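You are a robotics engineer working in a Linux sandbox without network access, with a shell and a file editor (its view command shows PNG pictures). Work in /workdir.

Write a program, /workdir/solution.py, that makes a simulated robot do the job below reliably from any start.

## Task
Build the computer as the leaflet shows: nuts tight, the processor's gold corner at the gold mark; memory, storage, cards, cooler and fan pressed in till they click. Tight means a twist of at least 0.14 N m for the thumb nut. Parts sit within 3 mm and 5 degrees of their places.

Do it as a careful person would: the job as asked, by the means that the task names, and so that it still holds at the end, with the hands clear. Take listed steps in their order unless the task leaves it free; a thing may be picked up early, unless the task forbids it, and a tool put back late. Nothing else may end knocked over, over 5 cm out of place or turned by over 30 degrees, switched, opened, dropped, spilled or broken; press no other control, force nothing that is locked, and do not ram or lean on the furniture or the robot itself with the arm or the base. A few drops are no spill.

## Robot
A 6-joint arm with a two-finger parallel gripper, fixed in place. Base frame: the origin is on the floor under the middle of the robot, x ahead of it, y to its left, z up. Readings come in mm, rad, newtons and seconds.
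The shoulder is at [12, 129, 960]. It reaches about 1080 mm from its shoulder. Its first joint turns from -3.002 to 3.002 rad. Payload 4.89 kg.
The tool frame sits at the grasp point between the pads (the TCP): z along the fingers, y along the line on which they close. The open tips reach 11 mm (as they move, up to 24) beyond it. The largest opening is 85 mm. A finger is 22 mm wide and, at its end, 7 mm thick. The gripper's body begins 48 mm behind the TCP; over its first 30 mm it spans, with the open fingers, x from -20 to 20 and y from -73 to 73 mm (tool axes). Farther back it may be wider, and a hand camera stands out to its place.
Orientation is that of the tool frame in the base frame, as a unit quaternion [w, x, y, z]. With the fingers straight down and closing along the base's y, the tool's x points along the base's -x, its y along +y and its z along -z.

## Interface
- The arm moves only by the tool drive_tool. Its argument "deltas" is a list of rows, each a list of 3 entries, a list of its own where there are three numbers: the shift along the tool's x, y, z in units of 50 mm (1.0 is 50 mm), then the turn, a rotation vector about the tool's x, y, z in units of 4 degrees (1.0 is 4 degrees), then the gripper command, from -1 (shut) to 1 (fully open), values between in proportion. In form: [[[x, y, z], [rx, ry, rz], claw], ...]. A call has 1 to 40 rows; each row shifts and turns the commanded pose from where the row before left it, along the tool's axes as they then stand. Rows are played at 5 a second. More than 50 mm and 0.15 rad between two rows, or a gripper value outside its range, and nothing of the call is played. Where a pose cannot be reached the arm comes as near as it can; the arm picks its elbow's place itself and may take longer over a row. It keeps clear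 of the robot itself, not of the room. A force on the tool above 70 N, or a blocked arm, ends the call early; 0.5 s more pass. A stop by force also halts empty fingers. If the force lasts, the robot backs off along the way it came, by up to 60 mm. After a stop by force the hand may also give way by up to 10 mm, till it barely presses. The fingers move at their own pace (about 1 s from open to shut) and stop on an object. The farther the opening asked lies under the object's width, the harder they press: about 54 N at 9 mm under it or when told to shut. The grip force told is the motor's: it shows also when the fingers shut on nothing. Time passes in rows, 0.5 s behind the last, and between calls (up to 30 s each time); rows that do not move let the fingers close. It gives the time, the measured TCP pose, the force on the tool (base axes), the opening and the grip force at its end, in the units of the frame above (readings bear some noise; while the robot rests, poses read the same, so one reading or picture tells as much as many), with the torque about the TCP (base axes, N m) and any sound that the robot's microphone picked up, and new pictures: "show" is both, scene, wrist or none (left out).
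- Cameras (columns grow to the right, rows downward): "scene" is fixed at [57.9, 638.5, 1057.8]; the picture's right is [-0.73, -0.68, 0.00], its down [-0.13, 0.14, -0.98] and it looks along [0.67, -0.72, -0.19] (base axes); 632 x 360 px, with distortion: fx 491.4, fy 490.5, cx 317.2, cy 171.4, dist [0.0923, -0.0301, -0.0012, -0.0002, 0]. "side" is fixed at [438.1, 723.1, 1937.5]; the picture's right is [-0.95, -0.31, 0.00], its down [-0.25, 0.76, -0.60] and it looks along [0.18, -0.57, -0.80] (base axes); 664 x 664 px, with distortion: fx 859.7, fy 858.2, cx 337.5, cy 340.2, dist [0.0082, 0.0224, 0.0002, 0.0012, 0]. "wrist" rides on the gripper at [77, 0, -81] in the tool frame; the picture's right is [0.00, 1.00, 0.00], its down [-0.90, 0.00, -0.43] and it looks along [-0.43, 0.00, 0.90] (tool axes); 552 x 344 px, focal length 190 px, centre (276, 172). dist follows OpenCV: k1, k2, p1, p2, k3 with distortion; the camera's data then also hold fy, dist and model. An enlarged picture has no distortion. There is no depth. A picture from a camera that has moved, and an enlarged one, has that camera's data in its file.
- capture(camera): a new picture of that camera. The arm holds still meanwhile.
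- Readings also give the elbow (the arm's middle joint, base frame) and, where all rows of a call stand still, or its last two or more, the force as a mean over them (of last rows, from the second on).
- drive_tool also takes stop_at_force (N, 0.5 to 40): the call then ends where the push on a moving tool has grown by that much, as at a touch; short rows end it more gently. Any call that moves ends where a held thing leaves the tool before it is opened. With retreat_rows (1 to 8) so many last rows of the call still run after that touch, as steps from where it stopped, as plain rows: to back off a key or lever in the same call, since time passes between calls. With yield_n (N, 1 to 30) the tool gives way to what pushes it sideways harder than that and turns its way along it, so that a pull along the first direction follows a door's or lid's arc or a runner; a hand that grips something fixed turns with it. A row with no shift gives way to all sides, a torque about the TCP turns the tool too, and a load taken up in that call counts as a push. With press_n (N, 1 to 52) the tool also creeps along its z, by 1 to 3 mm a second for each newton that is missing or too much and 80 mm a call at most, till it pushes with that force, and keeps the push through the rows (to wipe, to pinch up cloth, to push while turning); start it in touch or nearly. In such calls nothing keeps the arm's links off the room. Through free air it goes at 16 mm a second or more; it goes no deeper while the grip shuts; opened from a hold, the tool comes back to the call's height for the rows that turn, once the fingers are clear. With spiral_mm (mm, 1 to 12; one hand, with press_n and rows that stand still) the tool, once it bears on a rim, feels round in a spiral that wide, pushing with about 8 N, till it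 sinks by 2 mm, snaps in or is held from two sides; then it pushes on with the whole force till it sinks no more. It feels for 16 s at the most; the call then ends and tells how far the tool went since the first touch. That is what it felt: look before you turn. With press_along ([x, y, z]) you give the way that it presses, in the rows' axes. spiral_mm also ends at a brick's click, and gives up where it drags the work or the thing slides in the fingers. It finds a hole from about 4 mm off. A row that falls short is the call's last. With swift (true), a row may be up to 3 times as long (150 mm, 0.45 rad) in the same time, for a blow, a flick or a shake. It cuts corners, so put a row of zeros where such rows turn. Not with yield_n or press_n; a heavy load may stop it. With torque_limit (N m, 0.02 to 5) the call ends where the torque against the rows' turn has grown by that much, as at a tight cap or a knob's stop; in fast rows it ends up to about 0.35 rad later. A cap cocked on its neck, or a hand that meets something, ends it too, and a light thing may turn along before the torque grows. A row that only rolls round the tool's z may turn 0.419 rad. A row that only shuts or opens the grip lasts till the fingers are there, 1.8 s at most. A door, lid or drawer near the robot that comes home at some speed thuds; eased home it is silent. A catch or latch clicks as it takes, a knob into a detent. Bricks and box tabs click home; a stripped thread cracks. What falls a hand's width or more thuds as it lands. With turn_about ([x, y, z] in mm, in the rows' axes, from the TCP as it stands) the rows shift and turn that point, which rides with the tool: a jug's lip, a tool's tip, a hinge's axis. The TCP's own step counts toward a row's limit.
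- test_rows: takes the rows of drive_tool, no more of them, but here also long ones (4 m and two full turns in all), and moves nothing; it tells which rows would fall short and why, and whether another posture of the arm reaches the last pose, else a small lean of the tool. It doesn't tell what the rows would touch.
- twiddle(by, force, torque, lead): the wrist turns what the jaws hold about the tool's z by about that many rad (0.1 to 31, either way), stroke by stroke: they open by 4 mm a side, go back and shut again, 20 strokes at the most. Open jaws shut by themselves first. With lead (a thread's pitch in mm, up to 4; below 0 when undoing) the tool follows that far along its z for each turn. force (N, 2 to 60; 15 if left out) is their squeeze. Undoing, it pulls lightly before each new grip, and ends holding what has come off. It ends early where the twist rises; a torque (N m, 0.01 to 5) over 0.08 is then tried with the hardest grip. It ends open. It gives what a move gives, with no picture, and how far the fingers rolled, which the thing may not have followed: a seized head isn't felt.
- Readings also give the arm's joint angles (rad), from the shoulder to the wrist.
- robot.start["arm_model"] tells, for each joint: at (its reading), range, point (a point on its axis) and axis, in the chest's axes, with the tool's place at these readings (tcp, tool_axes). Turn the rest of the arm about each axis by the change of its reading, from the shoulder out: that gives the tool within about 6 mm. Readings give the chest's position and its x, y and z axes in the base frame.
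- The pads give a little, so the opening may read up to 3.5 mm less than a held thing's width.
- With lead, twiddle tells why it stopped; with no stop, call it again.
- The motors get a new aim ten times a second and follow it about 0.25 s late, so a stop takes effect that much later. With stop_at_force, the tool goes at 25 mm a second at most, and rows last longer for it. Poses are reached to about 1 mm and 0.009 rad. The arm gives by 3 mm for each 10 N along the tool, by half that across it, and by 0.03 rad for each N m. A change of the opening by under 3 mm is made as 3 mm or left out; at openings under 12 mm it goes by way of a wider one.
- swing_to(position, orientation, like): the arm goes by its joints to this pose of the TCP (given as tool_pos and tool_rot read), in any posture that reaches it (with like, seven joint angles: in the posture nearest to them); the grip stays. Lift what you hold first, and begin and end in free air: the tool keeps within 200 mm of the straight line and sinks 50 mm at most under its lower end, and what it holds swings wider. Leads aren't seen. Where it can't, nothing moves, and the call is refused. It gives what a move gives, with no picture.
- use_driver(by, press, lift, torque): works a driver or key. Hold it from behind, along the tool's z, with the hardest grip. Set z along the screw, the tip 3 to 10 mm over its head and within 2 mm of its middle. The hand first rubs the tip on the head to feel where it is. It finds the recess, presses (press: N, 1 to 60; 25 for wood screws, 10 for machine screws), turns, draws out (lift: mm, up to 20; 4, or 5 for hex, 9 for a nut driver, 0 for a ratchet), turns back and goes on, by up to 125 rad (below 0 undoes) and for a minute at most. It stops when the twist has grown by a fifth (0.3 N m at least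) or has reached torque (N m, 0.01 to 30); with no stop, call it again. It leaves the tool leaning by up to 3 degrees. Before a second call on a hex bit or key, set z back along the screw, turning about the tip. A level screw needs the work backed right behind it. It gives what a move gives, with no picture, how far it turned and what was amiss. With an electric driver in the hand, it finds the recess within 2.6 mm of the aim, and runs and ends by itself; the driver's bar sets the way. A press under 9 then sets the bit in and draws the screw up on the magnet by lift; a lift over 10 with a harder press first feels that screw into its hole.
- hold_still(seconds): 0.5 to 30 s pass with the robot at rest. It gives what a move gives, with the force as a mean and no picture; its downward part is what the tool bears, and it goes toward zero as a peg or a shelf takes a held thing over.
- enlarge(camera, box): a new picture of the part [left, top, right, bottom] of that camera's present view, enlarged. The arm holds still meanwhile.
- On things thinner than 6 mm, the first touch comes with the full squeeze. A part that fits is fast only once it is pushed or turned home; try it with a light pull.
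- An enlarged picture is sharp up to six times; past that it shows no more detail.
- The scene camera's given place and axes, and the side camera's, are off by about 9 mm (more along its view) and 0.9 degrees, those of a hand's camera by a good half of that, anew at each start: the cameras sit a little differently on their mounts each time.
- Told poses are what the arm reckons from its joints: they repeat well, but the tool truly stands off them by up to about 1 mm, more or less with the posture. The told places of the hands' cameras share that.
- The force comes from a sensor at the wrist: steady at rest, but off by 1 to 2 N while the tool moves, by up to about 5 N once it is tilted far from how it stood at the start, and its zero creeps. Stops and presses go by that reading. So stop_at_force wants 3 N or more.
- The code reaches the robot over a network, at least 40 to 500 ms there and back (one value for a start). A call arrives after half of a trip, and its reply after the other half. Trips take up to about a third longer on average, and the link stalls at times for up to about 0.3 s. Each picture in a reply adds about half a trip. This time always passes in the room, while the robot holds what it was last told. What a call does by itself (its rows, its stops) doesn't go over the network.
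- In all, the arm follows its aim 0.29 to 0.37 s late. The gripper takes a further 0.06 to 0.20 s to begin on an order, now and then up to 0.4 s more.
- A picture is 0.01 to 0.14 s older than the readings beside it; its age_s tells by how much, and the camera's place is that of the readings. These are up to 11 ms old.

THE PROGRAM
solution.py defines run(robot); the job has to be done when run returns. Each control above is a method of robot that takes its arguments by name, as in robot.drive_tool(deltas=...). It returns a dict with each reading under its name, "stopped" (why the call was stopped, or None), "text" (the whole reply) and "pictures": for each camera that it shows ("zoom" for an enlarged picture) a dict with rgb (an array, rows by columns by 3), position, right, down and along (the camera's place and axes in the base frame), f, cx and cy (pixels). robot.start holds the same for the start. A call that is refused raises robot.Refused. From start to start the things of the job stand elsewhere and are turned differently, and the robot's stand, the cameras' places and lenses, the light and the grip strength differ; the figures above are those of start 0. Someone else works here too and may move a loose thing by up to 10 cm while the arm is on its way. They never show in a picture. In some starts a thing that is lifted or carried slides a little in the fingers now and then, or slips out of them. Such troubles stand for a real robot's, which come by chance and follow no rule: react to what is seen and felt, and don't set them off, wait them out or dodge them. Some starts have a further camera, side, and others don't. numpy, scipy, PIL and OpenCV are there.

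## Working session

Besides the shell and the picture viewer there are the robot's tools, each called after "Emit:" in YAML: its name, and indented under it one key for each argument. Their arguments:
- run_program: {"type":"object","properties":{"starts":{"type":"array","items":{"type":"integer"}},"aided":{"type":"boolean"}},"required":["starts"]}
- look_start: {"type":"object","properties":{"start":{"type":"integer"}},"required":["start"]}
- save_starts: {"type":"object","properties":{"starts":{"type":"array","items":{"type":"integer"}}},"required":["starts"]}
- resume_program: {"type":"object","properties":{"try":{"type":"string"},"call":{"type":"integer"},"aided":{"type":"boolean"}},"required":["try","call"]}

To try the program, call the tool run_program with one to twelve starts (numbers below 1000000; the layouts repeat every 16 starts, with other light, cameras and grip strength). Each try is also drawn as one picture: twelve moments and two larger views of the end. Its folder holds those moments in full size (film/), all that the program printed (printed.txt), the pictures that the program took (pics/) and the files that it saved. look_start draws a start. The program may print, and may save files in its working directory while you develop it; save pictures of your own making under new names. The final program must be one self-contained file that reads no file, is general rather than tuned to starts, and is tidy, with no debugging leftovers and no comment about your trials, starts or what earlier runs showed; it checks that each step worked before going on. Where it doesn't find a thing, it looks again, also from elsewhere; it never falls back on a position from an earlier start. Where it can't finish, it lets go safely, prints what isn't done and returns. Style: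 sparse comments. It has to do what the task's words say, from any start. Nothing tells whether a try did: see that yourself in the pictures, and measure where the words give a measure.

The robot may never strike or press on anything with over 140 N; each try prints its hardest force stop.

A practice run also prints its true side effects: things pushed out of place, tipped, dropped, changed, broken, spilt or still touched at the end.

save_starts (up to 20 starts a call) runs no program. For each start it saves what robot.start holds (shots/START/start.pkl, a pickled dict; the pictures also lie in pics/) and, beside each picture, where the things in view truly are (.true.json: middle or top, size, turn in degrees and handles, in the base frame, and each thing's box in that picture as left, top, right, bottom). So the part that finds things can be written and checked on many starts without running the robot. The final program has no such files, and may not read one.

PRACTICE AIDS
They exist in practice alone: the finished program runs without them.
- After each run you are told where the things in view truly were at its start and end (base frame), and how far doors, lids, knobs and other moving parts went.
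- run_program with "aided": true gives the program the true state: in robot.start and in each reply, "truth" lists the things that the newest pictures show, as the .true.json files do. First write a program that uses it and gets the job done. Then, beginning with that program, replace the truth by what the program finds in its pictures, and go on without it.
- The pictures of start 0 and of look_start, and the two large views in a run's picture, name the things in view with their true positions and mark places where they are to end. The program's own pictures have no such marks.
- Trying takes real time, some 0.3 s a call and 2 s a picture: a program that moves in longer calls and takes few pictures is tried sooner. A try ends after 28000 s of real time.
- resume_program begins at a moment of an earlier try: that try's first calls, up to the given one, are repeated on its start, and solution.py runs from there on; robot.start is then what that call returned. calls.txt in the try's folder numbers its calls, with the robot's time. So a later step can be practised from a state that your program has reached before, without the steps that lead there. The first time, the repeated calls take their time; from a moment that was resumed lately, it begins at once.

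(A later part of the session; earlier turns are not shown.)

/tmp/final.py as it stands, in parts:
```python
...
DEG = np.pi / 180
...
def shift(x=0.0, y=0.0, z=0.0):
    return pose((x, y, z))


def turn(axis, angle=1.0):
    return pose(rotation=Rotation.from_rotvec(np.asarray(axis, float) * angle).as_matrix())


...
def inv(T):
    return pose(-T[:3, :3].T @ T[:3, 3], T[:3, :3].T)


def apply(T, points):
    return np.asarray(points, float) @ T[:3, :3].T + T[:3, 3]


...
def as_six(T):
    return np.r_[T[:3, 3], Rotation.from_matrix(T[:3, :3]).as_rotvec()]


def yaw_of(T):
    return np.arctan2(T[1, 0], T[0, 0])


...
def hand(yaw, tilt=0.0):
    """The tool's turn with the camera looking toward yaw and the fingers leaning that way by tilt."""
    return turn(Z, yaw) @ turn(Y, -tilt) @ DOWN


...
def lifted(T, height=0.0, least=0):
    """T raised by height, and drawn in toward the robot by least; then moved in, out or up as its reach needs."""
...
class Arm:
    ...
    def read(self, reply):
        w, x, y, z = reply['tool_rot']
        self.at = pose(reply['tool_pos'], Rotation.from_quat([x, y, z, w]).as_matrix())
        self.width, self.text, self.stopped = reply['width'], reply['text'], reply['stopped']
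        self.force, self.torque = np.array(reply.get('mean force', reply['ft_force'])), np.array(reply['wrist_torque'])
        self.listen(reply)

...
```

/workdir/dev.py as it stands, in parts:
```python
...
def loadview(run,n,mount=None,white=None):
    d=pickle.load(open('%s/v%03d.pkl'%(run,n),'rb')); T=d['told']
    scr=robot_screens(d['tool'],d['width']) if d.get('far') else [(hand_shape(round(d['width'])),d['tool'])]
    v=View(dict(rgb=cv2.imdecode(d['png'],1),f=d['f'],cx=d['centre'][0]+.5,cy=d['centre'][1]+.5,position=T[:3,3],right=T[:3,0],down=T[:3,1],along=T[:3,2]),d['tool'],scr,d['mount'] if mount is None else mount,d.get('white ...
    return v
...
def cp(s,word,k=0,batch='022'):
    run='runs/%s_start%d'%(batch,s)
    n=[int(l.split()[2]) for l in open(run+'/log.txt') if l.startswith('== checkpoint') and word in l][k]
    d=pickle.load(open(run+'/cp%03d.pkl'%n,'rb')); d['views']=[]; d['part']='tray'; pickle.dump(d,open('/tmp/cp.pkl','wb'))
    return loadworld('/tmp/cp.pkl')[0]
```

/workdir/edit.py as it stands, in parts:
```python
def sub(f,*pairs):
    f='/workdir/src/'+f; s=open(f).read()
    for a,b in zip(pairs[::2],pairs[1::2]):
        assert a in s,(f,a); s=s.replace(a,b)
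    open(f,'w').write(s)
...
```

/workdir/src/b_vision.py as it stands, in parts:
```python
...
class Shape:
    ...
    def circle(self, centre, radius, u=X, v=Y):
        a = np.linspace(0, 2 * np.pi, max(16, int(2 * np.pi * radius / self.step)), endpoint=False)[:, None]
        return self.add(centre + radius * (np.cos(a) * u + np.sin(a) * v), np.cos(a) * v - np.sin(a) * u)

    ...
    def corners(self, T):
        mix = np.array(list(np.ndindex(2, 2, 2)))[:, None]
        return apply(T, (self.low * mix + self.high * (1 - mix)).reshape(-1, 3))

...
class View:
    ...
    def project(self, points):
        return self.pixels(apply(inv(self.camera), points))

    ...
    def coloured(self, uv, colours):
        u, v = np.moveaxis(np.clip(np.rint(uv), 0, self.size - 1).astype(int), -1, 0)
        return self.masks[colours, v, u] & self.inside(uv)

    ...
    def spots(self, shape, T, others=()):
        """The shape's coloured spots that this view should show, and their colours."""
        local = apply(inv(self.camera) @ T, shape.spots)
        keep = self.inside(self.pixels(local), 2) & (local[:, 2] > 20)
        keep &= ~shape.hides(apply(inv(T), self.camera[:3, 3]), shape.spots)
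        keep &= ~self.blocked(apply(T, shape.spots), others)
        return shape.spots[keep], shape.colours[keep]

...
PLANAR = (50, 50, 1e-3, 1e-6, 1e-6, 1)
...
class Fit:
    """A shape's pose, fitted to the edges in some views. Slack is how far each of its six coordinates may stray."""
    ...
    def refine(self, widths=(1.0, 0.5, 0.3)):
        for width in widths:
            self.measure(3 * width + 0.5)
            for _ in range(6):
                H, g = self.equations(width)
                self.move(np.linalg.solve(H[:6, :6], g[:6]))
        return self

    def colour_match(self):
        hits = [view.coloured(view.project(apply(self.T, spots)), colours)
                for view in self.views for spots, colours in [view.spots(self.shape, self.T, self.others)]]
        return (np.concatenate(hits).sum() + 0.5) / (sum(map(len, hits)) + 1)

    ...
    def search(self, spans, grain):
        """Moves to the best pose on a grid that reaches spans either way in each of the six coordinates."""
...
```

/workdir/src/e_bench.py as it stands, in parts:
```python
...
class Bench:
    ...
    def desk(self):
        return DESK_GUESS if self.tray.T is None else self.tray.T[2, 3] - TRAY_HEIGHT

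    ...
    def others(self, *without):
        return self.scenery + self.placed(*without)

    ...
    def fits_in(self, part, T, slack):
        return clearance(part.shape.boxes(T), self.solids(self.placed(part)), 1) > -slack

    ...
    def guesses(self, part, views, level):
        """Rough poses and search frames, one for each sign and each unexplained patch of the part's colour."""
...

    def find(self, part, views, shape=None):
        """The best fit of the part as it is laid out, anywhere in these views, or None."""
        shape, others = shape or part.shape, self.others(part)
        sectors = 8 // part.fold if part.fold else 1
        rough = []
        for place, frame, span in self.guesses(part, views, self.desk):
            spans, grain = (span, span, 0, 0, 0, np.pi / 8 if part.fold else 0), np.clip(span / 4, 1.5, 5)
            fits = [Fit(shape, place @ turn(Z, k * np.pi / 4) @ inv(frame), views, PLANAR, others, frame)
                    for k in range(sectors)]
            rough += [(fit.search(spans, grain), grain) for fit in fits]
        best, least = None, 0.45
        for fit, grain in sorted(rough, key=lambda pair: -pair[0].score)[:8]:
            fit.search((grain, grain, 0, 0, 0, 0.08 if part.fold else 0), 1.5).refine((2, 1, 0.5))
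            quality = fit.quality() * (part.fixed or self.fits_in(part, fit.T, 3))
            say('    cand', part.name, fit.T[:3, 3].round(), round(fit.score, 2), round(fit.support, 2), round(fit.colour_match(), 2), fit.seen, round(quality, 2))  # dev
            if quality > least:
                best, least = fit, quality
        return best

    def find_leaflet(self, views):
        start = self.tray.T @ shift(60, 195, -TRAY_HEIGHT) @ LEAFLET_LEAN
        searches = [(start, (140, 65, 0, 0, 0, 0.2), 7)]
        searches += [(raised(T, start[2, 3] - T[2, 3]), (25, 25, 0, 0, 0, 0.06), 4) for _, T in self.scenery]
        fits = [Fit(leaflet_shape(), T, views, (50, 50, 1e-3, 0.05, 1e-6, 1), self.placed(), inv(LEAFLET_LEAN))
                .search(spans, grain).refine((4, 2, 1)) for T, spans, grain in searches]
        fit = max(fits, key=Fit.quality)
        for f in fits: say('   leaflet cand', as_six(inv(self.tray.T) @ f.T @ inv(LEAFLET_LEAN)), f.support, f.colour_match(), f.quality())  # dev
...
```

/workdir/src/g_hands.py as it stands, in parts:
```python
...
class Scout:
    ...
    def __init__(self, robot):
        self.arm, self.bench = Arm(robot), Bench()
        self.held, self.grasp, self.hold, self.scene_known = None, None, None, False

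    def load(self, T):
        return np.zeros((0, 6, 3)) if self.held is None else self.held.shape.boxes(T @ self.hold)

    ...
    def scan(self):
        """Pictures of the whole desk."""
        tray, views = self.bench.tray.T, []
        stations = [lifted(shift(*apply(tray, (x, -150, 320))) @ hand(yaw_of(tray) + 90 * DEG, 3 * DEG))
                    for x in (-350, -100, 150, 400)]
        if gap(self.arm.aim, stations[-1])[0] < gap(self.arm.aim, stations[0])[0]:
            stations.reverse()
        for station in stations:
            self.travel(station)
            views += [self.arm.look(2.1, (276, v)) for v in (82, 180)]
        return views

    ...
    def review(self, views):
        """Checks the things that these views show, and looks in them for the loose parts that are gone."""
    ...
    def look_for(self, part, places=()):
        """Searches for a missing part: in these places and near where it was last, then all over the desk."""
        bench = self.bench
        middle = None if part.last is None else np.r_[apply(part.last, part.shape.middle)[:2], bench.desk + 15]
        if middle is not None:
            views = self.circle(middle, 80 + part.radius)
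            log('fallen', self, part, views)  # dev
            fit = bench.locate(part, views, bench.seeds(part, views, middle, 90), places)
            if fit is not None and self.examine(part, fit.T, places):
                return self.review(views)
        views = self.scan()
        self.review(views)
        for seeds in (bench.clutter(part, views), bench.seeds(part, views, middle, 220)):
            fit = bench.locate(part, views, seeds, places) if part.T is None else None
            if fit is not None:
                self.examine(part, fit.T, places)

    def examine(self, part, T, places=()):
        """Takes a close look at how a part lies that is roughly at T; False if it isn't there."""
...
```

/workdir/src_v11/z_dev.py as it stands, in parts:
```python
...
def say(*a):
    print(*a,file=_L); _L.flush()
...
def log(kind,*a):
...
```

```bash
cd /workdir; sed -n '/^class View/,/^PLANAR/p' src/b_vision.py; sed -n '/^def make_parts/,/^class Seat/p' src/c_parts.py
```

```text
class View:
    """A picture with its camera. The mount corrects the camera's told place, white its colour cast.
    Screens are the robot's own bodies, as (shape, pose) pairs."""

    def __init__(self, picture, tool, screens, mount, white):
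        self.rgb = np.ascontiguousarray(picture['rgb'])
        self.f, self.centre = float(picture['f']), np.float32([picture['cx'], picture['cy']]) - 0.5
        self.told, self.tool, self.screens, self.mount, self.white = camera_pose(picture), tool, screens, mount, white
        self.size = np.array(self.rgb.shape[1::-1])
        self.blurred = {}

    @property
    def camera(self):
        return self.told @ self.mount

    def from_tool(self):
        """The same view in the tool's frame, in which a held part stands still."""
        view, back = copy.copy(self), inv(self.tool)
        view.told, view.tool, view.screens = back @ self.told, np.eye(4), [(s, back @ T) for s, T in self.screens]
        return view

    def pixels(self, local):
        return self.f * local[..., :2] / np.maximum(local[..., 2:], 1) + self.centre

    def project(self, points):
        return self.pixels(apply(inv(self.camera), points))

    def on_level(self, uv, z):
        camera = self.camera
        uv = (np.asarray(uv, float) - self.centre) / self.f
        ray = np.concatenate([uv, np.ones(uv.shape[:-1] + (1,))], -1) @ camera[:3, :3].T
        return camera[:3, 3] + ray * (z - camera[2, 3]) / ray[..., 2:]

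    def inside(self, uv, border=0):
        u, v, (right, bottom) = uv[..., 0], uv[..., 1], self.size - 1 - border
        return (u >= border) & (v >= border) & (u <= right) & (v <= bottom)

    def sample(self, uv, blur=0.7):
        """Colours at these pixels, on a scale that lifts the dark ones."""
        if blur not in self.blurred:
            self.blurred[blur] = cv2.GaussianBlur(16 * np.sqrt(self.rgb.astype(np.float32) + 8), (0, 0), blur)
        flat_uv = uv.reshape(-1, 2).astype(np.float32)
        grid = np.zeros((-(-len(flat_uv) // 1024) * 1024, 2), np.float32)
        grid[:len(flat_uv)] = flat_uv
        colours = cv2.remap(self.blurred[blur], grid.reshape(-1, 1024, 2), None, cv2.INTER_LINEAR,
                            borderMode=cv2.BORDER_REPLICATE)
        return colours.reshape(-1, 3)[:len(flat_uv)].reshape(uv.shape[:-1] + (3,))

    def masks(self):
        rgb = cv2.GaussianBlur(self.rgb / (255 * self.white), (0, 0), 0.7).astype(np.float32)
        hue, rich, bright = cv2.split(cv2.cvtColor(rgb, cv2.COLOR_RGB2HSV))
        hue, usual = (hue + 30) % 360 - 30, np.percentile(bright, 65)
        rich = rich * (bright > 0.06)
        bands = [(-20, 6, 0.3), (2, 17, 0.3), (12, 35, 0.35), (33, 68, 0.22), (100, 175, 0.22), (190, 250, 0.28),
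                 (210, 250, 0.66)]
        masks = [(hue > low) & (hue < high) & (rich > least) for low, high, least in bands]
        masks += [(bright < share * usual) & (rich < 0.4) for share in (0.45, 0.72)]
        return np.array(masks + [(bright > 0.95 * usual) & (rich < 0.25)])

    def coloured(self, uv, colours):
        u, v = np.moveaxis(np.clip(np.rint(uv), 0, self.size - 1).astype(int), -1, 0)
        return self.masks[colours, v, u] & self.inside(uv)

    def blobs(self, colour, level, least, most):
        """Middles, on that level, of the patches of a colour whose area lies between least and most."""
        mask = self.masks[colour].astype(np.uint8)
        scale = (self.camera[2, 3] - level) / self.f
        kernel = np.ones((1 + 2 * int(np.sqrt(least) / scale / 8),) * 2, np.uint8)
        mask = cv2.morphologyEx(cv2.morphologyEx(mask, cv2.MORPH_CLOSE, kernel), cv2.MORPH_OPEN, kernel)
        found = []
        for contour in cv2.findContours(mask, cv2.RETR_LIST, cv2.CHAIN_APPROX_NONE)[0]:
            if len(contour) < 5 or cv2.contourArea(contour, True) > 0:
                continue
            rim = self.on_level(contour[:, 0], level)
            if np.all((rim - self.camera[:3, 3]) @ self.camera[:3, 2] > 0):
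                middle, sides, _ = cv2.minAreaRect(rim[:, :2].astype(np.float32))
                if least < (sides[0] + scale) * (sides[1] + scale) < most:
                    found.append(np.r_[middle, level])
        return found

    def blocked(self, points, others=()):
        """Which points the robot or the other (shape, pose) pairs cover."""
        hidden = np.zeros(len(points), bool)
        for shape, T, margin in [(*thing, 0.3) for thing in self.screens] + [(*thing, -0.1) for thing in others]:
            back = inv(T)
            hidden |= shape.hides(apply(back, self.camera[:3, 3]), apply(back, points), margin)
        return hidden

    def outline(self, shape, T, others=()):
        """The shape's edge points and tangents that this view should show, in the shape's frame."""
        eye = apply(inv(T), self.camera[:3, 3])
        side = np.cross(shape.tangents, unit(shape.points - eye))
        slant = np.linalg.norm(side, axis=1)
        points = shape.points + shape.bulge[:, None] * side / np.maximum(slant, 1e-6)[:, None]
        local = apply(inv(self.camera) @ T, points)
        keep = np.flatnonzero(self.inside(self.pixels(local), 4) & (local[:, 2] > 20) & (slant > 0.25))
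        keep = keep[~shape.hides(eye, points[keep])]
        keep = keep[~self.blocked(apply(T, points[keep]), others)]
        return points[keep], shape.tangents[keep]

    def spots(self, shape, T, others=()):
        """The shape's coloured spots that this view should show, and their colours."""
        local = apply(inv(self.camera) @ T, shape.spots)
        keep = self.inside(self.pixels(local), 2) & (local[:, 2] > 20)
        keep &= ~shape.hides(apply(inv(T), self.camera[:3, 3]), shape.spots)
        keep &= ~self.blocked(apply(T, shape.spots), others)
        return shape.spots[keep], shape.colours[keep]

    def edges_near(self, T, points, tangents, reach):
        """Pixel, normal, mm per pixel, and offsets and strengths of the edges that cross each normal."""
        to_camera = inv(self.camera) @ T
        local = apply(to_camera, points)
        uv = self.pixels(local)
        along = unit(self.pixels(apply(to_camera, points + 0.2 * tangents)) - uv)
        normal = along[:, ::-1] * (1, -1)
        scale = local[:, 2] / self.f
        half = int(np.clip(reach / np.median(scale), 3, 60)) + 2
        steps = np.arange(-half, half + 1.0)
        spread = np.linspace(-1, 1, 5)[:, None] * np.clip(0.7 / np.median(scale), 1, 4)
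        profile = self.sample(uv[:, None, None] + steps[:, None, None] * normal[:, None, None]
                              + spread * along[:, None, None]).mean(2)
        slope = np.linalg.norm(profile[:, 2:] - profile[:, :-2], axis=2) / 2
        a, b, c = slope[:, :-2], slope[:, 1:-1], slope[:, 2:]
        peak = (b > a) & (b >= c) & (b > 2.0)
        offset = steps[2:-2] + 0.5 * (a - c) / np.minimum(a - 2 * b + c, -1e-6)
        peak &= self.inside(uv[:, None] + offset[..., None] * normal[:, None], 1.5)
        return uv, normal, scale, offset, np.where(peak, b, 0)


PLANAR = (50, 50, 1e-3, 1e-6, 1e-6, 1)
def make_parts():
    parts = [
        Part('tray', tray_shape(), 1, [], BLACK, (400, 6000), [(UPRIGHT, (*DRIVE_SLOT, 10), 12)]),
        Part('rack', rack_shape(), 1, [], BLUE, (15000, 60000), [(UPRIGHT, (0, 0, 0), 40)]),
        Part('mainboard', board_shape(), 1, [UPRIGHT], GOLD, (700, 3000), [(UPRIGHT, (*SOCKET, 4.7), 6)]),
        Part('pad', pad_shape(), 2, [], BLUE, (300, 8000), [(UPRIGHT, (0, 0, 2), 14)]),
        Part('processor', processor_shape(), 1, [UPRIGHT, OVER], GOLD, (15, 150), [(UPRIGHT, (-12.5, -15, 4.2), 5)]),
        Part('storage module', storage_shape(), 2, [UPRIGHT, SIDES[0], OVER], COPPER, (900, 5000),
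             [(UPRIGHT, (0, 0, 9), 14)]),
        Part('fan', fan_shape(), 2, [END, UPRIGHT, SIDES[0], OVER], BROWN, (400, 8000),
             [(END, (-10, 0, 0), 16), (UPRIGHT, (0, 0, 0), 24)]),
        Part('power supply', supply_shape(), 2, [UPRIGHT, END, SIDES[0]], BLACK, (3000, 45000),
             [(UPRIGHT, (0, 0, 50), 50)]),
        Part('memory stick 1', memory_shape(), 2, SIDES[:1], stands=[END]),
        Part('memory stick 2', memory_shape(), 2, SIDES[:1], stands=[END]),
        Part('network card', network_shape(), 1, SIDES, stands=[inv(END)]),
        Part('graphics card', graphics_shape(), 1, SIDES, stands=[inv(END)]),
        Part('drive', drive_shape(), 2, SIDES[:1], stands=[END])]
    for k in range(1, 5):
        parts += [Part(f'nut {k}', ring_shape(10.4, 5.6, 14.8, RED), 0, [UPRIGHT, END, OVER], RED, (120, 1100),
                       [(UPRIGHT, (0, 0, 9), 8)]),
                  Part(f'spacer {k}', ring_shape(6.4, 0, SPACER_HEIGHT, GOLD), 0, [UPRIGHT, END], GOLD, (40, 600),
                       [(UPRIGHT, (0, 0, 8), 6)])]
    rests = [UPRIGHT, *COOLER_SIDES] + [turn(Y, angle * DEG) for angle in (90, 125.4, -77, 180)]
    signs = [(side, (0, 0, 10), 22) for side in COOLER_SIDES] + [(UPRIGHT, (9, 28.5, 105), 6), (UPRIGHT, (0, 0, 8), 22)]
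    parts.append(Part('cooler', cooler_shape(), 1, rests, COPPER, (15, 4000), signs))
    return {part.name: part for part in parts}


class Seat:
```

```bash
cd /workdir; timeout 500 python3 - <<'E'
import dev
from dev import *
run='runs/033_start287'
b=cp(287,'surveyed',0,'033'); d=pickle.load(open('/tmp/cp.pkl','rb')); m,w=d['cams']['wrist']['mount'],d['cams']['wrist']['white']
be=b.bench; print(w)
views=[loadview(run,n,m,w) for n in (15,16,18,19,21,22,24,25)]
part=be.parts['cooler']
rough=[]
for place,frame,span in be.guesses(part,views,be.desk):
    for k in range(8):
        rough.append(Fit(part.shape, place @ turn(Z, k * np.pi / 4) @ inv(frame), views, PLANAR, be.others(part), frame).search((span,span,0,0,0,np.pi/8),5))
f=max(rough,key=lambda f:f.score); f.search((5,5,0,0,0,.08),1.5).refine((2,1,.5)); print(as_six(f.T),f.support,f.colour_match())
ims=[]
for v in views:
    sp,c=v.spots(part.shape,f.T,f.others)
    if len(sp)<3: continue
    uv=v.project(apply(f.T,sp)); hit=v.coloured(uv,c)
    rgb = cv2.GaussianBlur(v.rgb / (255 * v.white), (0, 0), 0.7).astype(np.float32); hsv=cv2.cvtColor(rgb, cv2.COLOR_RGB2HSV)
    print(v.n,'usual',np.percentile(hsv[...,2],65))
    for s,cc,u,h in zip(sp,c,uv,hit): print('   ',s,cc,h,hsv[int(round(u[1])),int(round(u[0]))])
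    k=3; im=cv2.resize(v.rgb,None,fx=k,fy=k,interpolation=cv2.INTER_CUBIC)
    for u,h in zip(uv,hit): cv2.circle(im,tuple(np.round((u+.5)*k).astype(int)),4,(0,255,0) if h else (255,0,255),1)
    a=v.project(part.shape.corners(f.T))*k; lo=np.maximum(a.min(0)-40,0).astype(int); hi=(a.max(0)+40).astype(int)
    ims.append(im[lo[1]:hi[1],lo[0]:hi[0]])
H=max(i.shape[0] for i in ims); Image.fromarray(np.hstack([np.pad(i,((0,H-i.shape[0]),(0,4),(0,0))) for i in ims])).save('/tmp/a.png')
E
```

```text
[0.93 1.02 1.05]
[525.07 360.63 781.36   1.56  -0.19  -0.12] 0.7890090976860747 0.2647058823529412
24 usual 0.7722008
    [-12.  22.   3.] 2 False [18.49  0.08  1.  ]
    [ 0. 22.  3.] 2 False [16.29  0.09  1.  ]
    [12. 22.  3.] 2 False [15.28  0.09  1.  ]
    [ -9.  -28.5 105. ] 2 True [18.87  0.43  0.41]
    [  9.  -28.5 105. ] 2 True [19.35  0.38  0.36]
    [ -9.   28.5 105. ] 2 False [15.5   0.08  0.85]
    [  9.   28.5 105. ] 2 False [15.76  0.11  0.84]
    [27. 43. 36.] 8 False [324.22   0.02   0.57]
    [27. 43. 58.] 8 False [313.73   0.01   0.56]
    [42. 43. 36.] 8 True [273.05   0.01   0.53]
    [42. 43. 58.] 8 True [325.33   0.01   0.53]
25 usual 0.73115104
    [12. 22.  3.] 2 False [17.82  0.11  1.07]
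    [27. 43. 36.] 8 False [313.01   0.01   0.62]
    [27. 43. 58.] 8 False [327.77   0.01   0.59]
    [42. 43. 36.] 8 False [331.73   0.01   0.58]
    [42. 43. 58.] 8 False [316.09   0.01   0.56]
```

View /tmp/a.png

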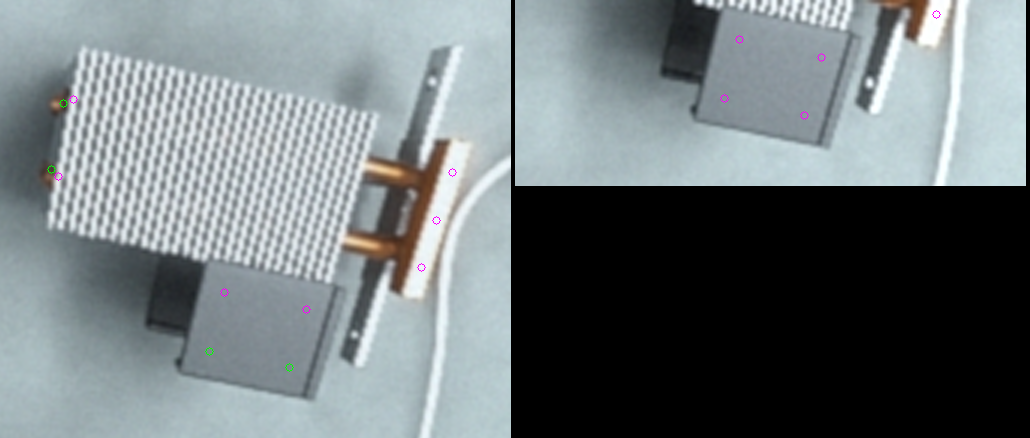

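```bash
cd /workdir; cp -r src src_v12; python3 - <<'E'
from edit import *
sub('e_bench.py','''    def find(self, part, views, shape=None):
        """The best fit of the part as it is laid out, anywhere in these views, or None."""
''','''    def candidates(self, part, views, shape=None):
        """Fits of the part as it is laid out, anywhere in these views."""
''','''        best, least = None, 0.45
        for fit, grain in sorted(rough, key=lambda pair: -pair[0].score)[:8]:
            fit.search((grain, grain, 0, 0, 0, 0.08 if part.fold else 0), 1.5).refine((2, 1, 0.5))
            quality = fit.quality() * (part.fixed or self.fits_in(part, fit.T, 3))
            say('    cand', part.name, fit.T[:3, 3].round(), round(fit.score, 2), round(fit.support, 2), round(fit.colour_match(), 2), fit.seen, round(quality, 2))  # dev
            if quality > least:
                best, least = fit, quality
        return best
''','''        for fit, grain in sorted(rough, key=lambda pair: -pair[0].score)[:8]:
            fit.search((grain, grain, 0, 0, 0, 0.08 if part.fold else 0), 1.5).refine((2, 1, 0.5))
            say('    cand', part.name, fit.T[:3, 3].round(), round(fit.score, 2), round(fit.support, 2), round(fit.colour_match(), 2), fit.seen, round(fit.quality(), 2), self.fits_in(part, fit.T, 3))  # dev
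            if part.fixed or self.fits_in(part, fit.T, 3):
                yield fit

    def find(self, part, views, shape=None):
        fits = [fit for fit in self.candidates(part, views, shape) if fit.quality() > 0.45]
        return max(fits, key=Fit.quality, default=None)

    def hunch(self, part, views):
        """A fit that is worth a closer look for its outline, though glare may have washed out its colours."""
        fits = [fit for fit in self.candidates(part, views) if fit.support * fit.quality() > 0.14]
        return max(fits, key=lambda fit: fit.support * fit.quality(), default=None)
''')
sub('g_hands.py','''        self.held, self.grasp, self.hold, self.scene_known = None, None, None, False
''','''        self.held, self.grasp, self.hold, self.scene_known = None, None, None, False
        self.scan_offsets = itertools.cycle((0, -80, -125))
''','''        """Pictures of the whole desk."""
        tray, views = self.bench.tray.T, []
        stations = [lifted(shift(*apply(tray, (x, -150, 320))) @ hand(yaw_of(tray) + 90 * DEG, 3 * DEG))
''','''        """Pictures of the whole desk, from other places than last time."""
        tray, views, aside = self.bench.tray.T, [], next(self.scan_offsets)
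        stations = [lifted(shift(*apply(tray, (x + aside, -150, 320))) @ hand(yaw_of(tray) + 90 * DEG, 3 * DEG))
''','''        self.review(views)
        for seeds in''','''        self.review(views)
        hunch = bench.hunch(part, views) if part.T is None else None
        if hunch is not None:
            self.examine(part, hunch.T, places)
        for seeds in''')
E
for s in 273 275 277 281 282 283 286 288 290 292 294; do echo "== $s"; grep "RESULT\|MISHAP\|PRESS_ON\|SLIDE_GRIP\|DISLODGE\|ASIDE\|EXAMINED\|found.*None" runs/033_start$s/log.txt | awk '{k=$1" "$2" "$3; c[k]++; if ($1!="RESULT" || c[k]>1) print}' | cut -c1-130; grep NUT runs/033_start$s/log.txt | awk '{printf "%s ", $3} END {print ""}'; done
```

```text
== 273
RESULT memory stick 2 astray 0.8 caught 1 height -0.2
39.5 39.7 39.4 39.5 
== 275
RESULT memory stick 2 astray 0.5 caught 1 height -0.2
MISHAP drive Lost('it slipped from the fingers') 
39.4 39.4 39.4 39.6 
== 277
ASIDE power supply 0.1503141620074609
RESULT memory stick 2 astray 0.9 caught 1 height 0.0
39.4 39.6 39.4 39.4 
== 281
MISHAP nut 3 Lost('it slipped from the fingers') 
PRESS_ON storage module ([0, 0, 24], [0.0, 0.0, -1.0], 'x') 0.07253893217724838
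RESULT memory stick 2 astray 1.2 caught 1 height -0.7
SLIDE_GRIP ([5, -7, 59], [0.0, 0.0, -1.0], 'y') [-20.64  -0.26  27.31  -0.     0.66   0.  ]
PRESS_ON graphics card ([0, 0, 78], [0.0, 0.0, -1.0], 'x') 0.07379364097518212
MISHAP graphics card Failed('it would not click') 
RESULT graphics card astray 1.2 caught 0 height 1.8
PRESS_ON graphics card ([0, 0, 78], [0.0, 0.0, -1.0], 'x') 0.07379364097518212
39.4 39.4 39.4 39.7 
== 282
RESULT memory stick 2 astray 1.0 caught 1 height -0.2
EXAMINED power supply 0.14
39.5 39.5 39.5 39.4 
== 283
found spacer 4 None
found spacer 4 None
RESULT memory stick 2 astray 0.8 caught 1 height 0.1
RESULT fan astray 3.9 caught -1 height 25.7
RESULT fan astray 1.8 caught 0 height -4.7
PRESS_ON fan ([0, 0, 50], [0.0, 0.0, -1.0], 'x') 0.07226846609706866
EXAMINED power supply 0.48
39.5 39.5 39.6 39.4 
== 286
RESULT memory stick 2 astray 0.2 caught 1 height -0.3
EXAMINED power supply 0.26
39.4 39.4 39.4 39.4 
== 288
RESULT memory stick 2 astray 1.6 caught 1 height 0.5
PRESS_ON cooler ([0, 0, 115], [0.0, 0.0, -1.0], 'x') 0.042935645004728955
39.4 39.4 39.4 39.7 
== 290
RESULT storage module astray 1.1 caught 1 height -4.2
RESULT memory stick 2 astray 0.8 caught 1 height 1.2
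SLIDE_GRIP ([5, -7, 59], [0.0, 0.0, -1.0], 'y') [-30.48  -0.15  33.19  -0.     0.53   0.  ]
SLIDE_GRIP ([0, 0, 58], [0.0, 0.0, -1.0], 'y') [-32.31   0.13  30.52   0.     0.67  -0.  ]
39.4 39.4 41.5 43.4 
== 292
found pad None
PRESS_ON storage module ([0, 0, 24], [0.0, 0.0, -1.0], 'x') 0.029238482253253397
found processor None
MISHAP processor Lost('it slipped from the fingers') 
RESULT memory stick 2 astray 0.6 caught 1 height 0.0
SLIDE_GRIP ([5, -7, 59], [0.0, 0.0, -1.0], 'y') [-7.96  0.03 16.73  0.    0.66 -0.  ]
39.4 39.4 38.3 38.1 
== 294
PRESS_ON storage module ([0, 0, 24], [0.0, 0.0, -1.0], 'x') 0.039497354586105524
RESULT memory stick 2 astray 0.8 caught 1 height -0.1
MISHAP fan Lost('it slipped from the fingers') 
PRESS_ON fan ([0, 0, 50], [0.0, 0.1, -1.0], 'x') 0.067499029844626
PRESS_ON cooler ([0, 0, 115], [0.0, 0.1, -1.0], 'x') 0.05994382498823311
SLIDE_GRIP ([5, -7, 59], [0.0, 0.0, -1.0], 'y') [-31.8   -0.07  40.84  -0.     0.59   0.  ]
MISHAP graphics card Lost('it slipped from the fingers') 
PRESS_ON graphics card ([0, 0, 78], [0.0, 0.0, -1.0], 'x') 0.0410088317435425
SLIDE_GRIP ([0, 0, 58], [0.0, 0.0, -1.0], 'y') [-33.94  -0.03  24.86  -0.     0.49   0.  ]
39.5 39.5 35.1 40.0 
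```

```bash
cd /workdir; awk '/START nut 3/,/START nut 4/' runs/033_start294/log.txt | grep -v "^  view\|cand\|route" | cut -c1-175 | tail -75
```

```text
  #331 719.6 n16 at [1011.9 -146.5  798.6] e [-0.  -0.1 -0.2] [ 1 -1 -5] F [ 3.3 -2.7  0.9] M [ 0.2  -0.15  0.18] w 20.4 g 18 {'torque_limit': 0.25, 'stop_at_force': 8} 
twist 0.30 turned 25.0 miss 0.1
  #332 724.6 n18 at [1009.  -158.4  799. ] e [-1.   0.   0.2] [0 5 4] F [-1.3  0.8  2.2] M [-0.24 -0.04 -0.1 ] w 27.8 g 0  
  #333 726.4 n2 at [1009.4 -159.   799.4] e [-0.2 -0.6  0.5] [-1  1  2] F [ 0.4 -0.2  2. ] M [-0.33 -0.16 -0.17] w 20.4 g 67  
  #334 727.3 n1 at [1008.6 -158.3  799.4] e [-0.7 -0.5  0.6] [ 0  1 -1] F [ 0.7 -0.8  2.9] M [-0.27 -0.05 -0.13] w 20.4 g 67  
snug -0.01
  #335 728.4 n1 at [1007.9 -157.6  799.3] e [-0.9 -0.5  0.5] [ 4 -3  3] F [ 0.  -0.1  2.1] M [-0.25 -0.18 -0.18] w 20.4 g 66  
snug -0.07
  #336 730.3 n4 at [1008.9 -158.2  799.2] e [-1.   0.2  0.4] [ 3 -2  0] F [-1.7  1.   2. ] M [-0.27 -0.1  -0.14] w 28.5 g 0  
  #337 731.7 n2 at [1009.4 -158.6  799.5] e [-0.3 -0.2  0.6] [ 0 -3 -1] F [0.3 0.  1.9] M [-0.29 -0.09 -0.14] w 20.7 g 12  
  #338 736.2 n16 at [1011.5 -145.7  798.8] e [-0.3  0.7 -0. ] [-3 -3 -3] F [3.1 0.6 1.1] M [ 0.29 -0.1   0.18] w 20.4 g 18 {'torque_limit': 0.25, 'stop_at_force': 8} 
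twist 0.29 turned 27.2 miss 0.1
  #339 741.2 n18 at [1008.1 -158.3  799. ] e [-1.8  0.1  0.2] [-3 -1  1] F [-1.8  1.7  1.6] M [-0.32 -0.14 -0.18] w 27.8 g 0  
  #340 743.0 n2 at [1009.1 -159.4  799.2] e [-0.3 -1.1  0.3] [-3 -2 -3] F [ 0.9 -0.7  2. ] M [-0.36 -0.13 -0.18] w 20.4 g 66  
  #341 744.0 n1 at [1008.3 -158.9  799.1] e [-1.  -1.1  0.3] [-4 -3  1] F [ 2.2 -1.7  1.3] M [-0.46 -0.25 -0.18] w 20.4 g 66  
snug 0.05
  #342 745.0 n1 at [1007.5 -157.9  799.1] e [-1.3 -0.8  0.3] [-2 -2 -2] F [ 0.2 -0.9  3.4] M [-0.49 -0.22 -0.16] w 20.4 g 66  
snug 0.05
  #343 746.8 n4 at [1008.4 -158.7  798.8] e [-1.5 -0.3 -0. ] [1 1 0] F [-1.   1.5  2. ] M [-0.32 -0.01 -0.12] w 28.1 g 0  
  #344 748.2 n2 at [1009.  -159.3  798.8] e [-0.5 -0.8 -0. ] [-1  0  0] F [ 1.3 -0.2  2.1] M [-0.36 -0.08 -0.16] w 20.7 g 14  
  #345 753.6 n17 at [1011.2 -145.1  798.8] e [-0.6  1.3 -0. ] [ 3 -4 -4] F [6.2 1.5 1.3] M [ 0.43 -0.21  0.25] w 20.4 g 18 {'torque_limit': 0.25, 'stop_at_force': 8} 
twist 0.31 turned 29.5 miss 0.0
  #346 758.6 n18 at [1006.6 -158.1  799. ] e [-3.3  0.3  0.2] [ 1  2 -2] F [-2.   1.4  1.6] M [-0.31 -0.16 -0.17] w 27.8 g 0  
  #347 759.8 n2 at [1010.3 -158.1  798.9] e [0.4 0.3 0.1] [ 1  2 -2] F [-1.7  0.5  1.6] M [-0.19 -0.13 -0.12] w 27.8 g 0  
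  #348 761.6 n2 at [1010.3 -157.9  798.8] e [ 0.2  0.4 -0.1] [1 0 6] F [-1.6  1.3  2.2] M [-0.39 -0.07 -0.11] w 20.4 g 66  
  #349 762.7 n1 at [1009.8 -157.4  798.8] e [ 0.5  0.4 -0. ] [ 0 -2  3] F [2.5 2.1 2.3] M [-0.31 -0.06 -0.11] w 20.4 g 67  
snug 0.02
  #350 763.7 n1 at [1009.2 -156.8  798.8] e [ 0.5  0.3 -0. ] [-2 -7  6] F [-2.7  0.8  2.1] M [-0.17 -0.17 -0.11] w 20.4 g 67  
snug 0.00
  #351 765.5 n4 at [1010.6 -158.5  798.9] e [ 0.7 -0.1  0.1] [ 1 -4  6] F [-1.5  1.3  1.7] M [-0.29 -0.1  -0.14] w 28.5 g 0  
  #352 766.9 n2 at [1010.3 -158.1  798.8] e [ 0.2  0.3 -0.1] [ 3 -1  3] F [-2.6  1.9  2. ] M [-0.23 -0.06 -0.12] w 20.7 g 13  
  #353 771.2 n16 at [1011.7 -146.   798.8] e [-0.1  0.4 -0. ] [2 0 1] F [3.4 0.8 1. ] M [ 0.38 -0.17  0.15] w 20.4 g 18 {'torque_limit': 0.25, 'stop_at_force': 8} 
twist 0.26 turned 31.7 miss 0.1
  #354 776.2 n18 at [1008.6 -158.6  798.7] e [-1.3 -0.2 -0.1] [-5 -1  0] F [-1.6  1.   2.4] M [-0.29 -0.07 -0.13] w 27.8 g 0  
  #355 778.0 n2 at [1009.2 -159.1  798.9] e [-0.4 -0.7  0.1] [-6 -1 -1] F [-0.3 -0.2  2.1] M [-0.37 -0.2  -0.14] w 20.4 g 66  
  #356 779.0 n1 at [1008.4 -158.4  798.7] e [-0.9 -0.6 -0.1] [-5 -1  3] F [ 0.5 -1.5  2.8] M [-0.46 -0.15 -0.13] w 20.4 g 67  
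snug 0.03
  #357 780.0 n1 at [1007.8 -157.7  798.7] e [-1.  -0.6 -0.1] [-5  1 -1] F [ 0.2 -1.9  2. ] M [-0.36 -0.18 -0.08] w 20.4 g 67  
snug 0.08
  #358 781.8 n4 at [1008.6 -158.8  798.9] e [-1.3 -0.4  0.1] [ 2 -3  2] F [-1.3  1.   2.6] M [-0.29 -0.03 -0.11] w 28.1 g 0  
  #359 783.1 n2 at [1009.  -159.2  799.1] e [-0.6 -0.7  0.3] [ 0 -3  0] F [-0.  -0.   2.6] M [-0.31 -0.08 -0.13] w 20.7 g 12  
  #360 788.6 n17 at [1011.3 -145.7  798.6] e [-0.5  0.7 -0.2] [ 1 -2  2] F [6.5 2.5 1.2] M [ 0.2  -0.19  0.22] w 20.4 g 18 {'torque_limit': 0.25, 'stop_at_force': 8} 
twist 0.27 turned 33.9 miss 0.2
  #361 793.6 n18 at [1007.5 -158.3  798.8] e [-2.3  0.1 -0. ] [-2 -2 -2] F [-1.9  1.2  1.9] M [-0.28 -0.14 -0.15] w 27.8 g 0  
  #362 794.8 n2 at [1009.7 -158.   798.6] e [-0.1  0.4 -0.2] [4 2 5] F [-1.5  1.2  2. ] M [-0.3  -0.08 -0.13] w 27.8 g 0  
  #363 796.6 n2 at [1010.  -158.4  798.8] e [ 0.2 -0.2  0.1] [2 1 3] F [-0.5  0.1  2.4] M [-0.35 -0.11 -0.12] w 20.7 g 67  
  #364 797.6 n1 at [1009.3 -157.7  798.7] e [ 0.1  0.1 -0.1] [4 0 0] F [ 1.1 -0.4  1.9] M [-0.29 -0.08 -0.13] w 20.4 g 67  
snug 0.02
  #365 798.6 n1 at [1008.8 -157.1  798.9] e [0.1 0.  0.1] [ 4 -3  1] F [-2.2  0.1  2.4] M [-0.07 -0.11 -0.03] w 20.4 g 66  
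snug 0.10
  #366 799.6 n1 at [1008.6 -156.6  798.7] e [ 0.4 -0.2 -0.1] [ 1  3 -2] F [-2.6  0.7  2.4] M [-0.23  0.   -0.09] w 20.4 g 67  
snug 0.04
  #367 800.8 n1 at [1008.1 -155.6  798.8] e [ 0.2  0.  -0. ] [ 1 -1  2] F [1.7 1.3 2. ] M [-0.13 -0.08 -0.02] w 20.4 g 66  
snug 0.12
  #368 801.8 n1 at [1007.6 -154.7  798.9] e [-0.   0.1  0.1] [-2  2  0] F [-2.   2.6  2.5] M [-0.21  0.01 -0.04] w 20.4 g 67  
snug 0.08
  #369 802.7 n1 at [1007.8 -153.8  799. ] e [0.3 0.1 0.2] [-4  0  3] F [-0.6  2.9  2.7] M [-0.03 -0.02  0.  ] w 20.4 g 67  
snug 0.12
  #370 803.8 n1 at [1007.5 -153.1  799. ] e [ 0.1 -0.   0.2] [-4  2  2] F [1.5 2.2 2.8] M [-0.04  0.    0.01] w 20.4 g 66  
snug 0.13
  #371 804.8 n1 at [1007.6 -152.2  799. ] e [0.1 0.  0.2] [-5 -1  0] F [0.7 1.7 3. ] M [-0.1   0.02  0.1 ] w 20.4 g 67  
snug 0.22
  #372 805.8 n1 at [1007.7 -151.4  798.9] e [ 0.1 -0.   0.1] [-7  1  3] F [ 2.1 -0.2  2.2] M [-0.08  0.04  0.07] w 20.4 g 67  
snug 0.20
  #373 806.8 n1 at [1008.2 -150.4  798.9] e [0.3 0.1 0.1] [-5  0 -2] F [ 1.8 -0.2  1.8] M [-0.02  0.03  0.15] w 20.4 g 66  
snug 0.28
NUT turned 35.1 [0.13 0.22 0.2  0.28] [0.7 0.9 7. ]
  #374 808.4 n2 at [1008.1 -150.5  798.9] e [0.2 0.  0.1] [-5  0 -2] F [-0.9 -0.2  2. ] M [ 0.13 -0.02  0.11] w 28.1 g 0  
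  #375 809.5 n2 at [ 988.3 -143.   833.6] e [-0.9  0.5  0.1] [ 0 -1 -3] F [-1.6  0.   1.9] M [ 0.06 -0.05  0.07] w 28.1 g 0  
follow mainboard [-1.   -1.53 -0.   -0.    0.    0.  ] sup 0.81 0.83 976
base tray [-1.1  0.7  0.  -0.  -0.   0.3] sup 1.00 55
register [ 0.3 -1.3 -0.1  1.1  0.  -0. ] sup 0.88 232
INSPECT nut 3 [  0.4   0.1   0.9 -14.6 -14.8   1.7] sup 0.95 q 0.89 [137, 138]
== checkpoint 378 done nut 3 cpu 40
START nut 4
```

View /workdir/runs/033_start294/film.png

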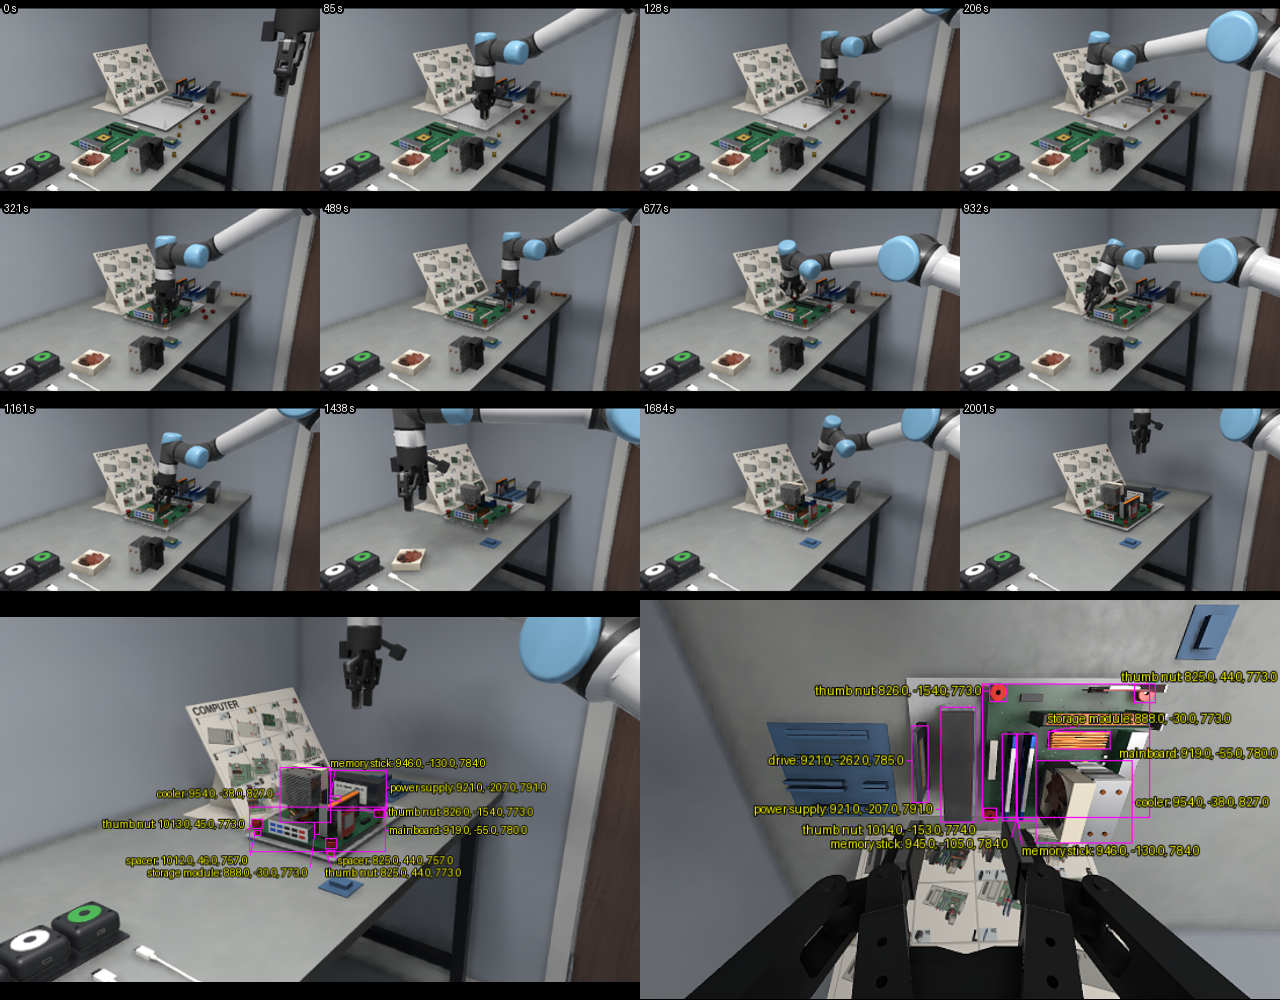

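```bash
cd /workdir; cat > exp/nuts.py <<'E'
import re,glob,sys,numpy as np
def parse(l):
    m=re.match(r'\s+#(\d+) ([\d.]+) n(\d+) at \[(.*?)\] e .* F \[(.*?)\] M \[(.*?)\] w ([\d.]+) g (\d+)',l)
    if m: return dict(n=int(m[1]),at=np.array(m[4].split(),float),F=np.array(m[5].split(),float),M=np.array(m[6].split(),float),w=float(m[7]),g=int(m[8]))
if __name__=='__main__':
  for f in sorted(sum([glob.glob('runs/%s_start*/log.txt'%b) for b in sys.argv[1:]],[])):
    L=open(f).read().split('\n'); out=[]; tilt=''
    for i,l in enumerate(L):
        if l.startswith('STROKE'): tilt=re.search(r'\], \[(.*?)\]',l)[1].split(',')[0] if 'None' not in l else ''
        if l.startswith('NUT'):
            held=[p for p in map(parse,L[i-4:i]) if p]; op=next(p for p in map(parse,L[i:]) if p)
            out.append('%s t%s %.2f%s'%(l.split()[2],tilt,np.mean([h['M'][2] for h in held])-op['M'][2],' !!' if np.mean([h['M'][2] for h in held])-op['M'][2]<0.15 else '   '))
    print(f[5:17],int(f[14:17])%16,' | '.join(out))
E
python3 exp/nuts.py 031 032 033
```

```text
031_start256 0 39.4 t0.0 0.27    | 39.4 t0.0 0.27    | 39.4 t0.0 0.28    | 39.5 t0.0 0.25   
031_start257 1 39.6 t0.0 0.25    | 39.6 t0.0 0.29    | 39.5 t0.0 0.26    | 39.7 t0.0 0.31   
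031_start258 2 39.5 t0.0 0.25    | 39.5 t0.0 0.30    | 41.1 t0.4 0.29    | 38.2 t0.0 0.28   
031_start259 3 39.4 t0.0 0.31    | 39.4 t0.0 0.31    | 39.6 t0.0 0.30    | 39.4 t0.0 0.31   
031_start260 4 39.5 t0.0 0.24    | 39.5 t0.0 0.27    | 43.5 t0.0 0.23    | 43.4 t0.0 0.29   
031_start261 5 39.5 t0.0 0.32    | 39.6 t0.0 0.26    | 39.6 t0.0 0.30   
031_start262 6 39.6 t0.0 0.22    | 39.4 t0.0 0.27    | 40.5 t0.5 0.30    | 41.3 t0.5 0.18   
031_start263 7 39.5 t0.0 0.23    | 39.6 t0.0 0.25    | 39.6 t0.0 0.23    | 39.6 t0.0 0.26   
031_start264 8 39.4 t0.0 0.27    | 39.5 t0.0 0.29    | 39.5 t0.0 0.30    | 39.4 t0.0 0.32   
031_start265 9 39.4 t0.0 0.30    | 39.4 t0.0 0.23    | 39.4 t0.0 0.28    | 39.7 t0.0 0.27   
031_start268 12 39.5 t0.0 0.30    | 39.5 t0.0 0.31    | 39.4 t0.0 0.29    | 39.4 t0.0 0.28   
031_start269 13 39.4 t0.0 0.27    | 39.4 t0.0 0.26    | 39.7 t0.4 0.21    | 43.5 t0.0 0.23   
032_start266 10 39.4 t0.0 0.24    | 39.5 t0.0 0.27    | 39.6 t0.0 0.26    | 39.4 t0.0 0.24   
032_start267 11 39.5 t0.0 0.31    | 39.7 t0.0 0.27    | 39.4 t0.0 0.27    | 39.7 t0.0 0.31   
032_start270 14 39.5 t0.0 0.32    | 39.4 t0.0 0.26    | 39.4 t0.0 0.34    | 39.4 t0.0 0.32   
032_start271 15 39.5 t0.0 0.27    | 39.6 t0.0 0.28    | 39.5 t0.0 0.30    | 39.4 t0.0 0.23   
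032_start272 0 39.5 t0.0 0.29    | 39.5 t0.0 0.24    | 39.4 t0.0 0.30    | 39.4 t0.0 0.27   
032_start274 2 39.4 t0.0 0.27    | 39.6 t0.0 0.32    | 40.6 t0.4 0.21    | 43.4 t0.0 0.31   
032_start276 4 39.4 t0.0 0.33    | 39.5 t0.0 0.31    | 43.5 t0.0 0.32    | 43.4 t0.0 0.37   
032_start278 6 39.7 t0.0 0.27    | 39.4 t0.0 0.29    | 40.1 t0.5 0.27    | 38.9 t0.5 0.29   
032_start279 7 39.4 t0.0 0.25    | 39.4 t0.0 0.23    | 39.4 t0.0 0.23    | 39.5 t0.0 0.27   
032_start280 8 39.7 t0.0 0.31    | 39.5 t0.0 0.29    | 39.4 t0.0 0.27    | 39.5 t0.0 0.26   
032_start284 12 39.5 t0.0 0.28    | 39.6 t0.0 0.23    | 39.4 t0.0 0.26    | 39.4 t0.0 0.30   
032_start285 13 
033_start273 1 39.5 t0.0 0.29    | 39.7 t0.0 0.31    | 39.4 t0.0 0.24    | 39.5 t0.0 0.30   
033_start275 3 39.4 t0.0 0.30    | 39.4 t0.0 0.32    | 39.4 t0.0 0.33    | 39.6 t0.0 0.28   
033_start277 5 39.4 t0.0 0.33    | 39.6 t0.0 0.25    | 39.4 t0.0 0.31    | 39.4 t0.0 0.33   
033_start281 9 39.4 t0.0 0.26    | 39.4 t0.0 0.29    | 39.4 t0.0 0.31    | 39.7 t0.0 0.32   
033_start282 10 39.5 t0.0 0.25    | 39.5 t0.0 0.29    | 39.5 t0.0 0.26    | 39.4 t0.0 0.27   
033_start283 11 39.5 t0.0 0.24    | 39.5 t0.0 0.24    | 39.6 t0.0 0.27    | 39.4 t0.0 0.19   
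033_start286 14 39.4 t0.0 0.30    | 39.4 t0.0 0.34    | 39.4 t0.0 0.34    | 39.4 t0.0 0.29   
033_start287 15 39.4 t0.0 0.27    | 39.4 t0.0 0.27    | 39.4 t0.0 0.27    | 39.4 t0.0 0.27   
033_start288 0 39.4 t0.0 0.31    | 39.4 t0.0 0.28    | 39.4 t0.0 0.29    | 39.7 t0.0 0.28   
033_start290 2 39.4 t0.0 0.30    | 39.4 t0.0 0.29    | 41.5 t0.4 0.43    | 43.4 t0.0 0.25   
033_start292 4 39.4 t0.0 0.23    | 39.4 t0.0 0.24    | 38.3 t0.0 0.28    | 38.1 t0.0 0.24   
033_start294 6 39.5 t0.0 0.27    | 39.5 t0.0 0.23    | 35.1 t0.5 0.00 !! | 40.0 t0.5 0.23   
```

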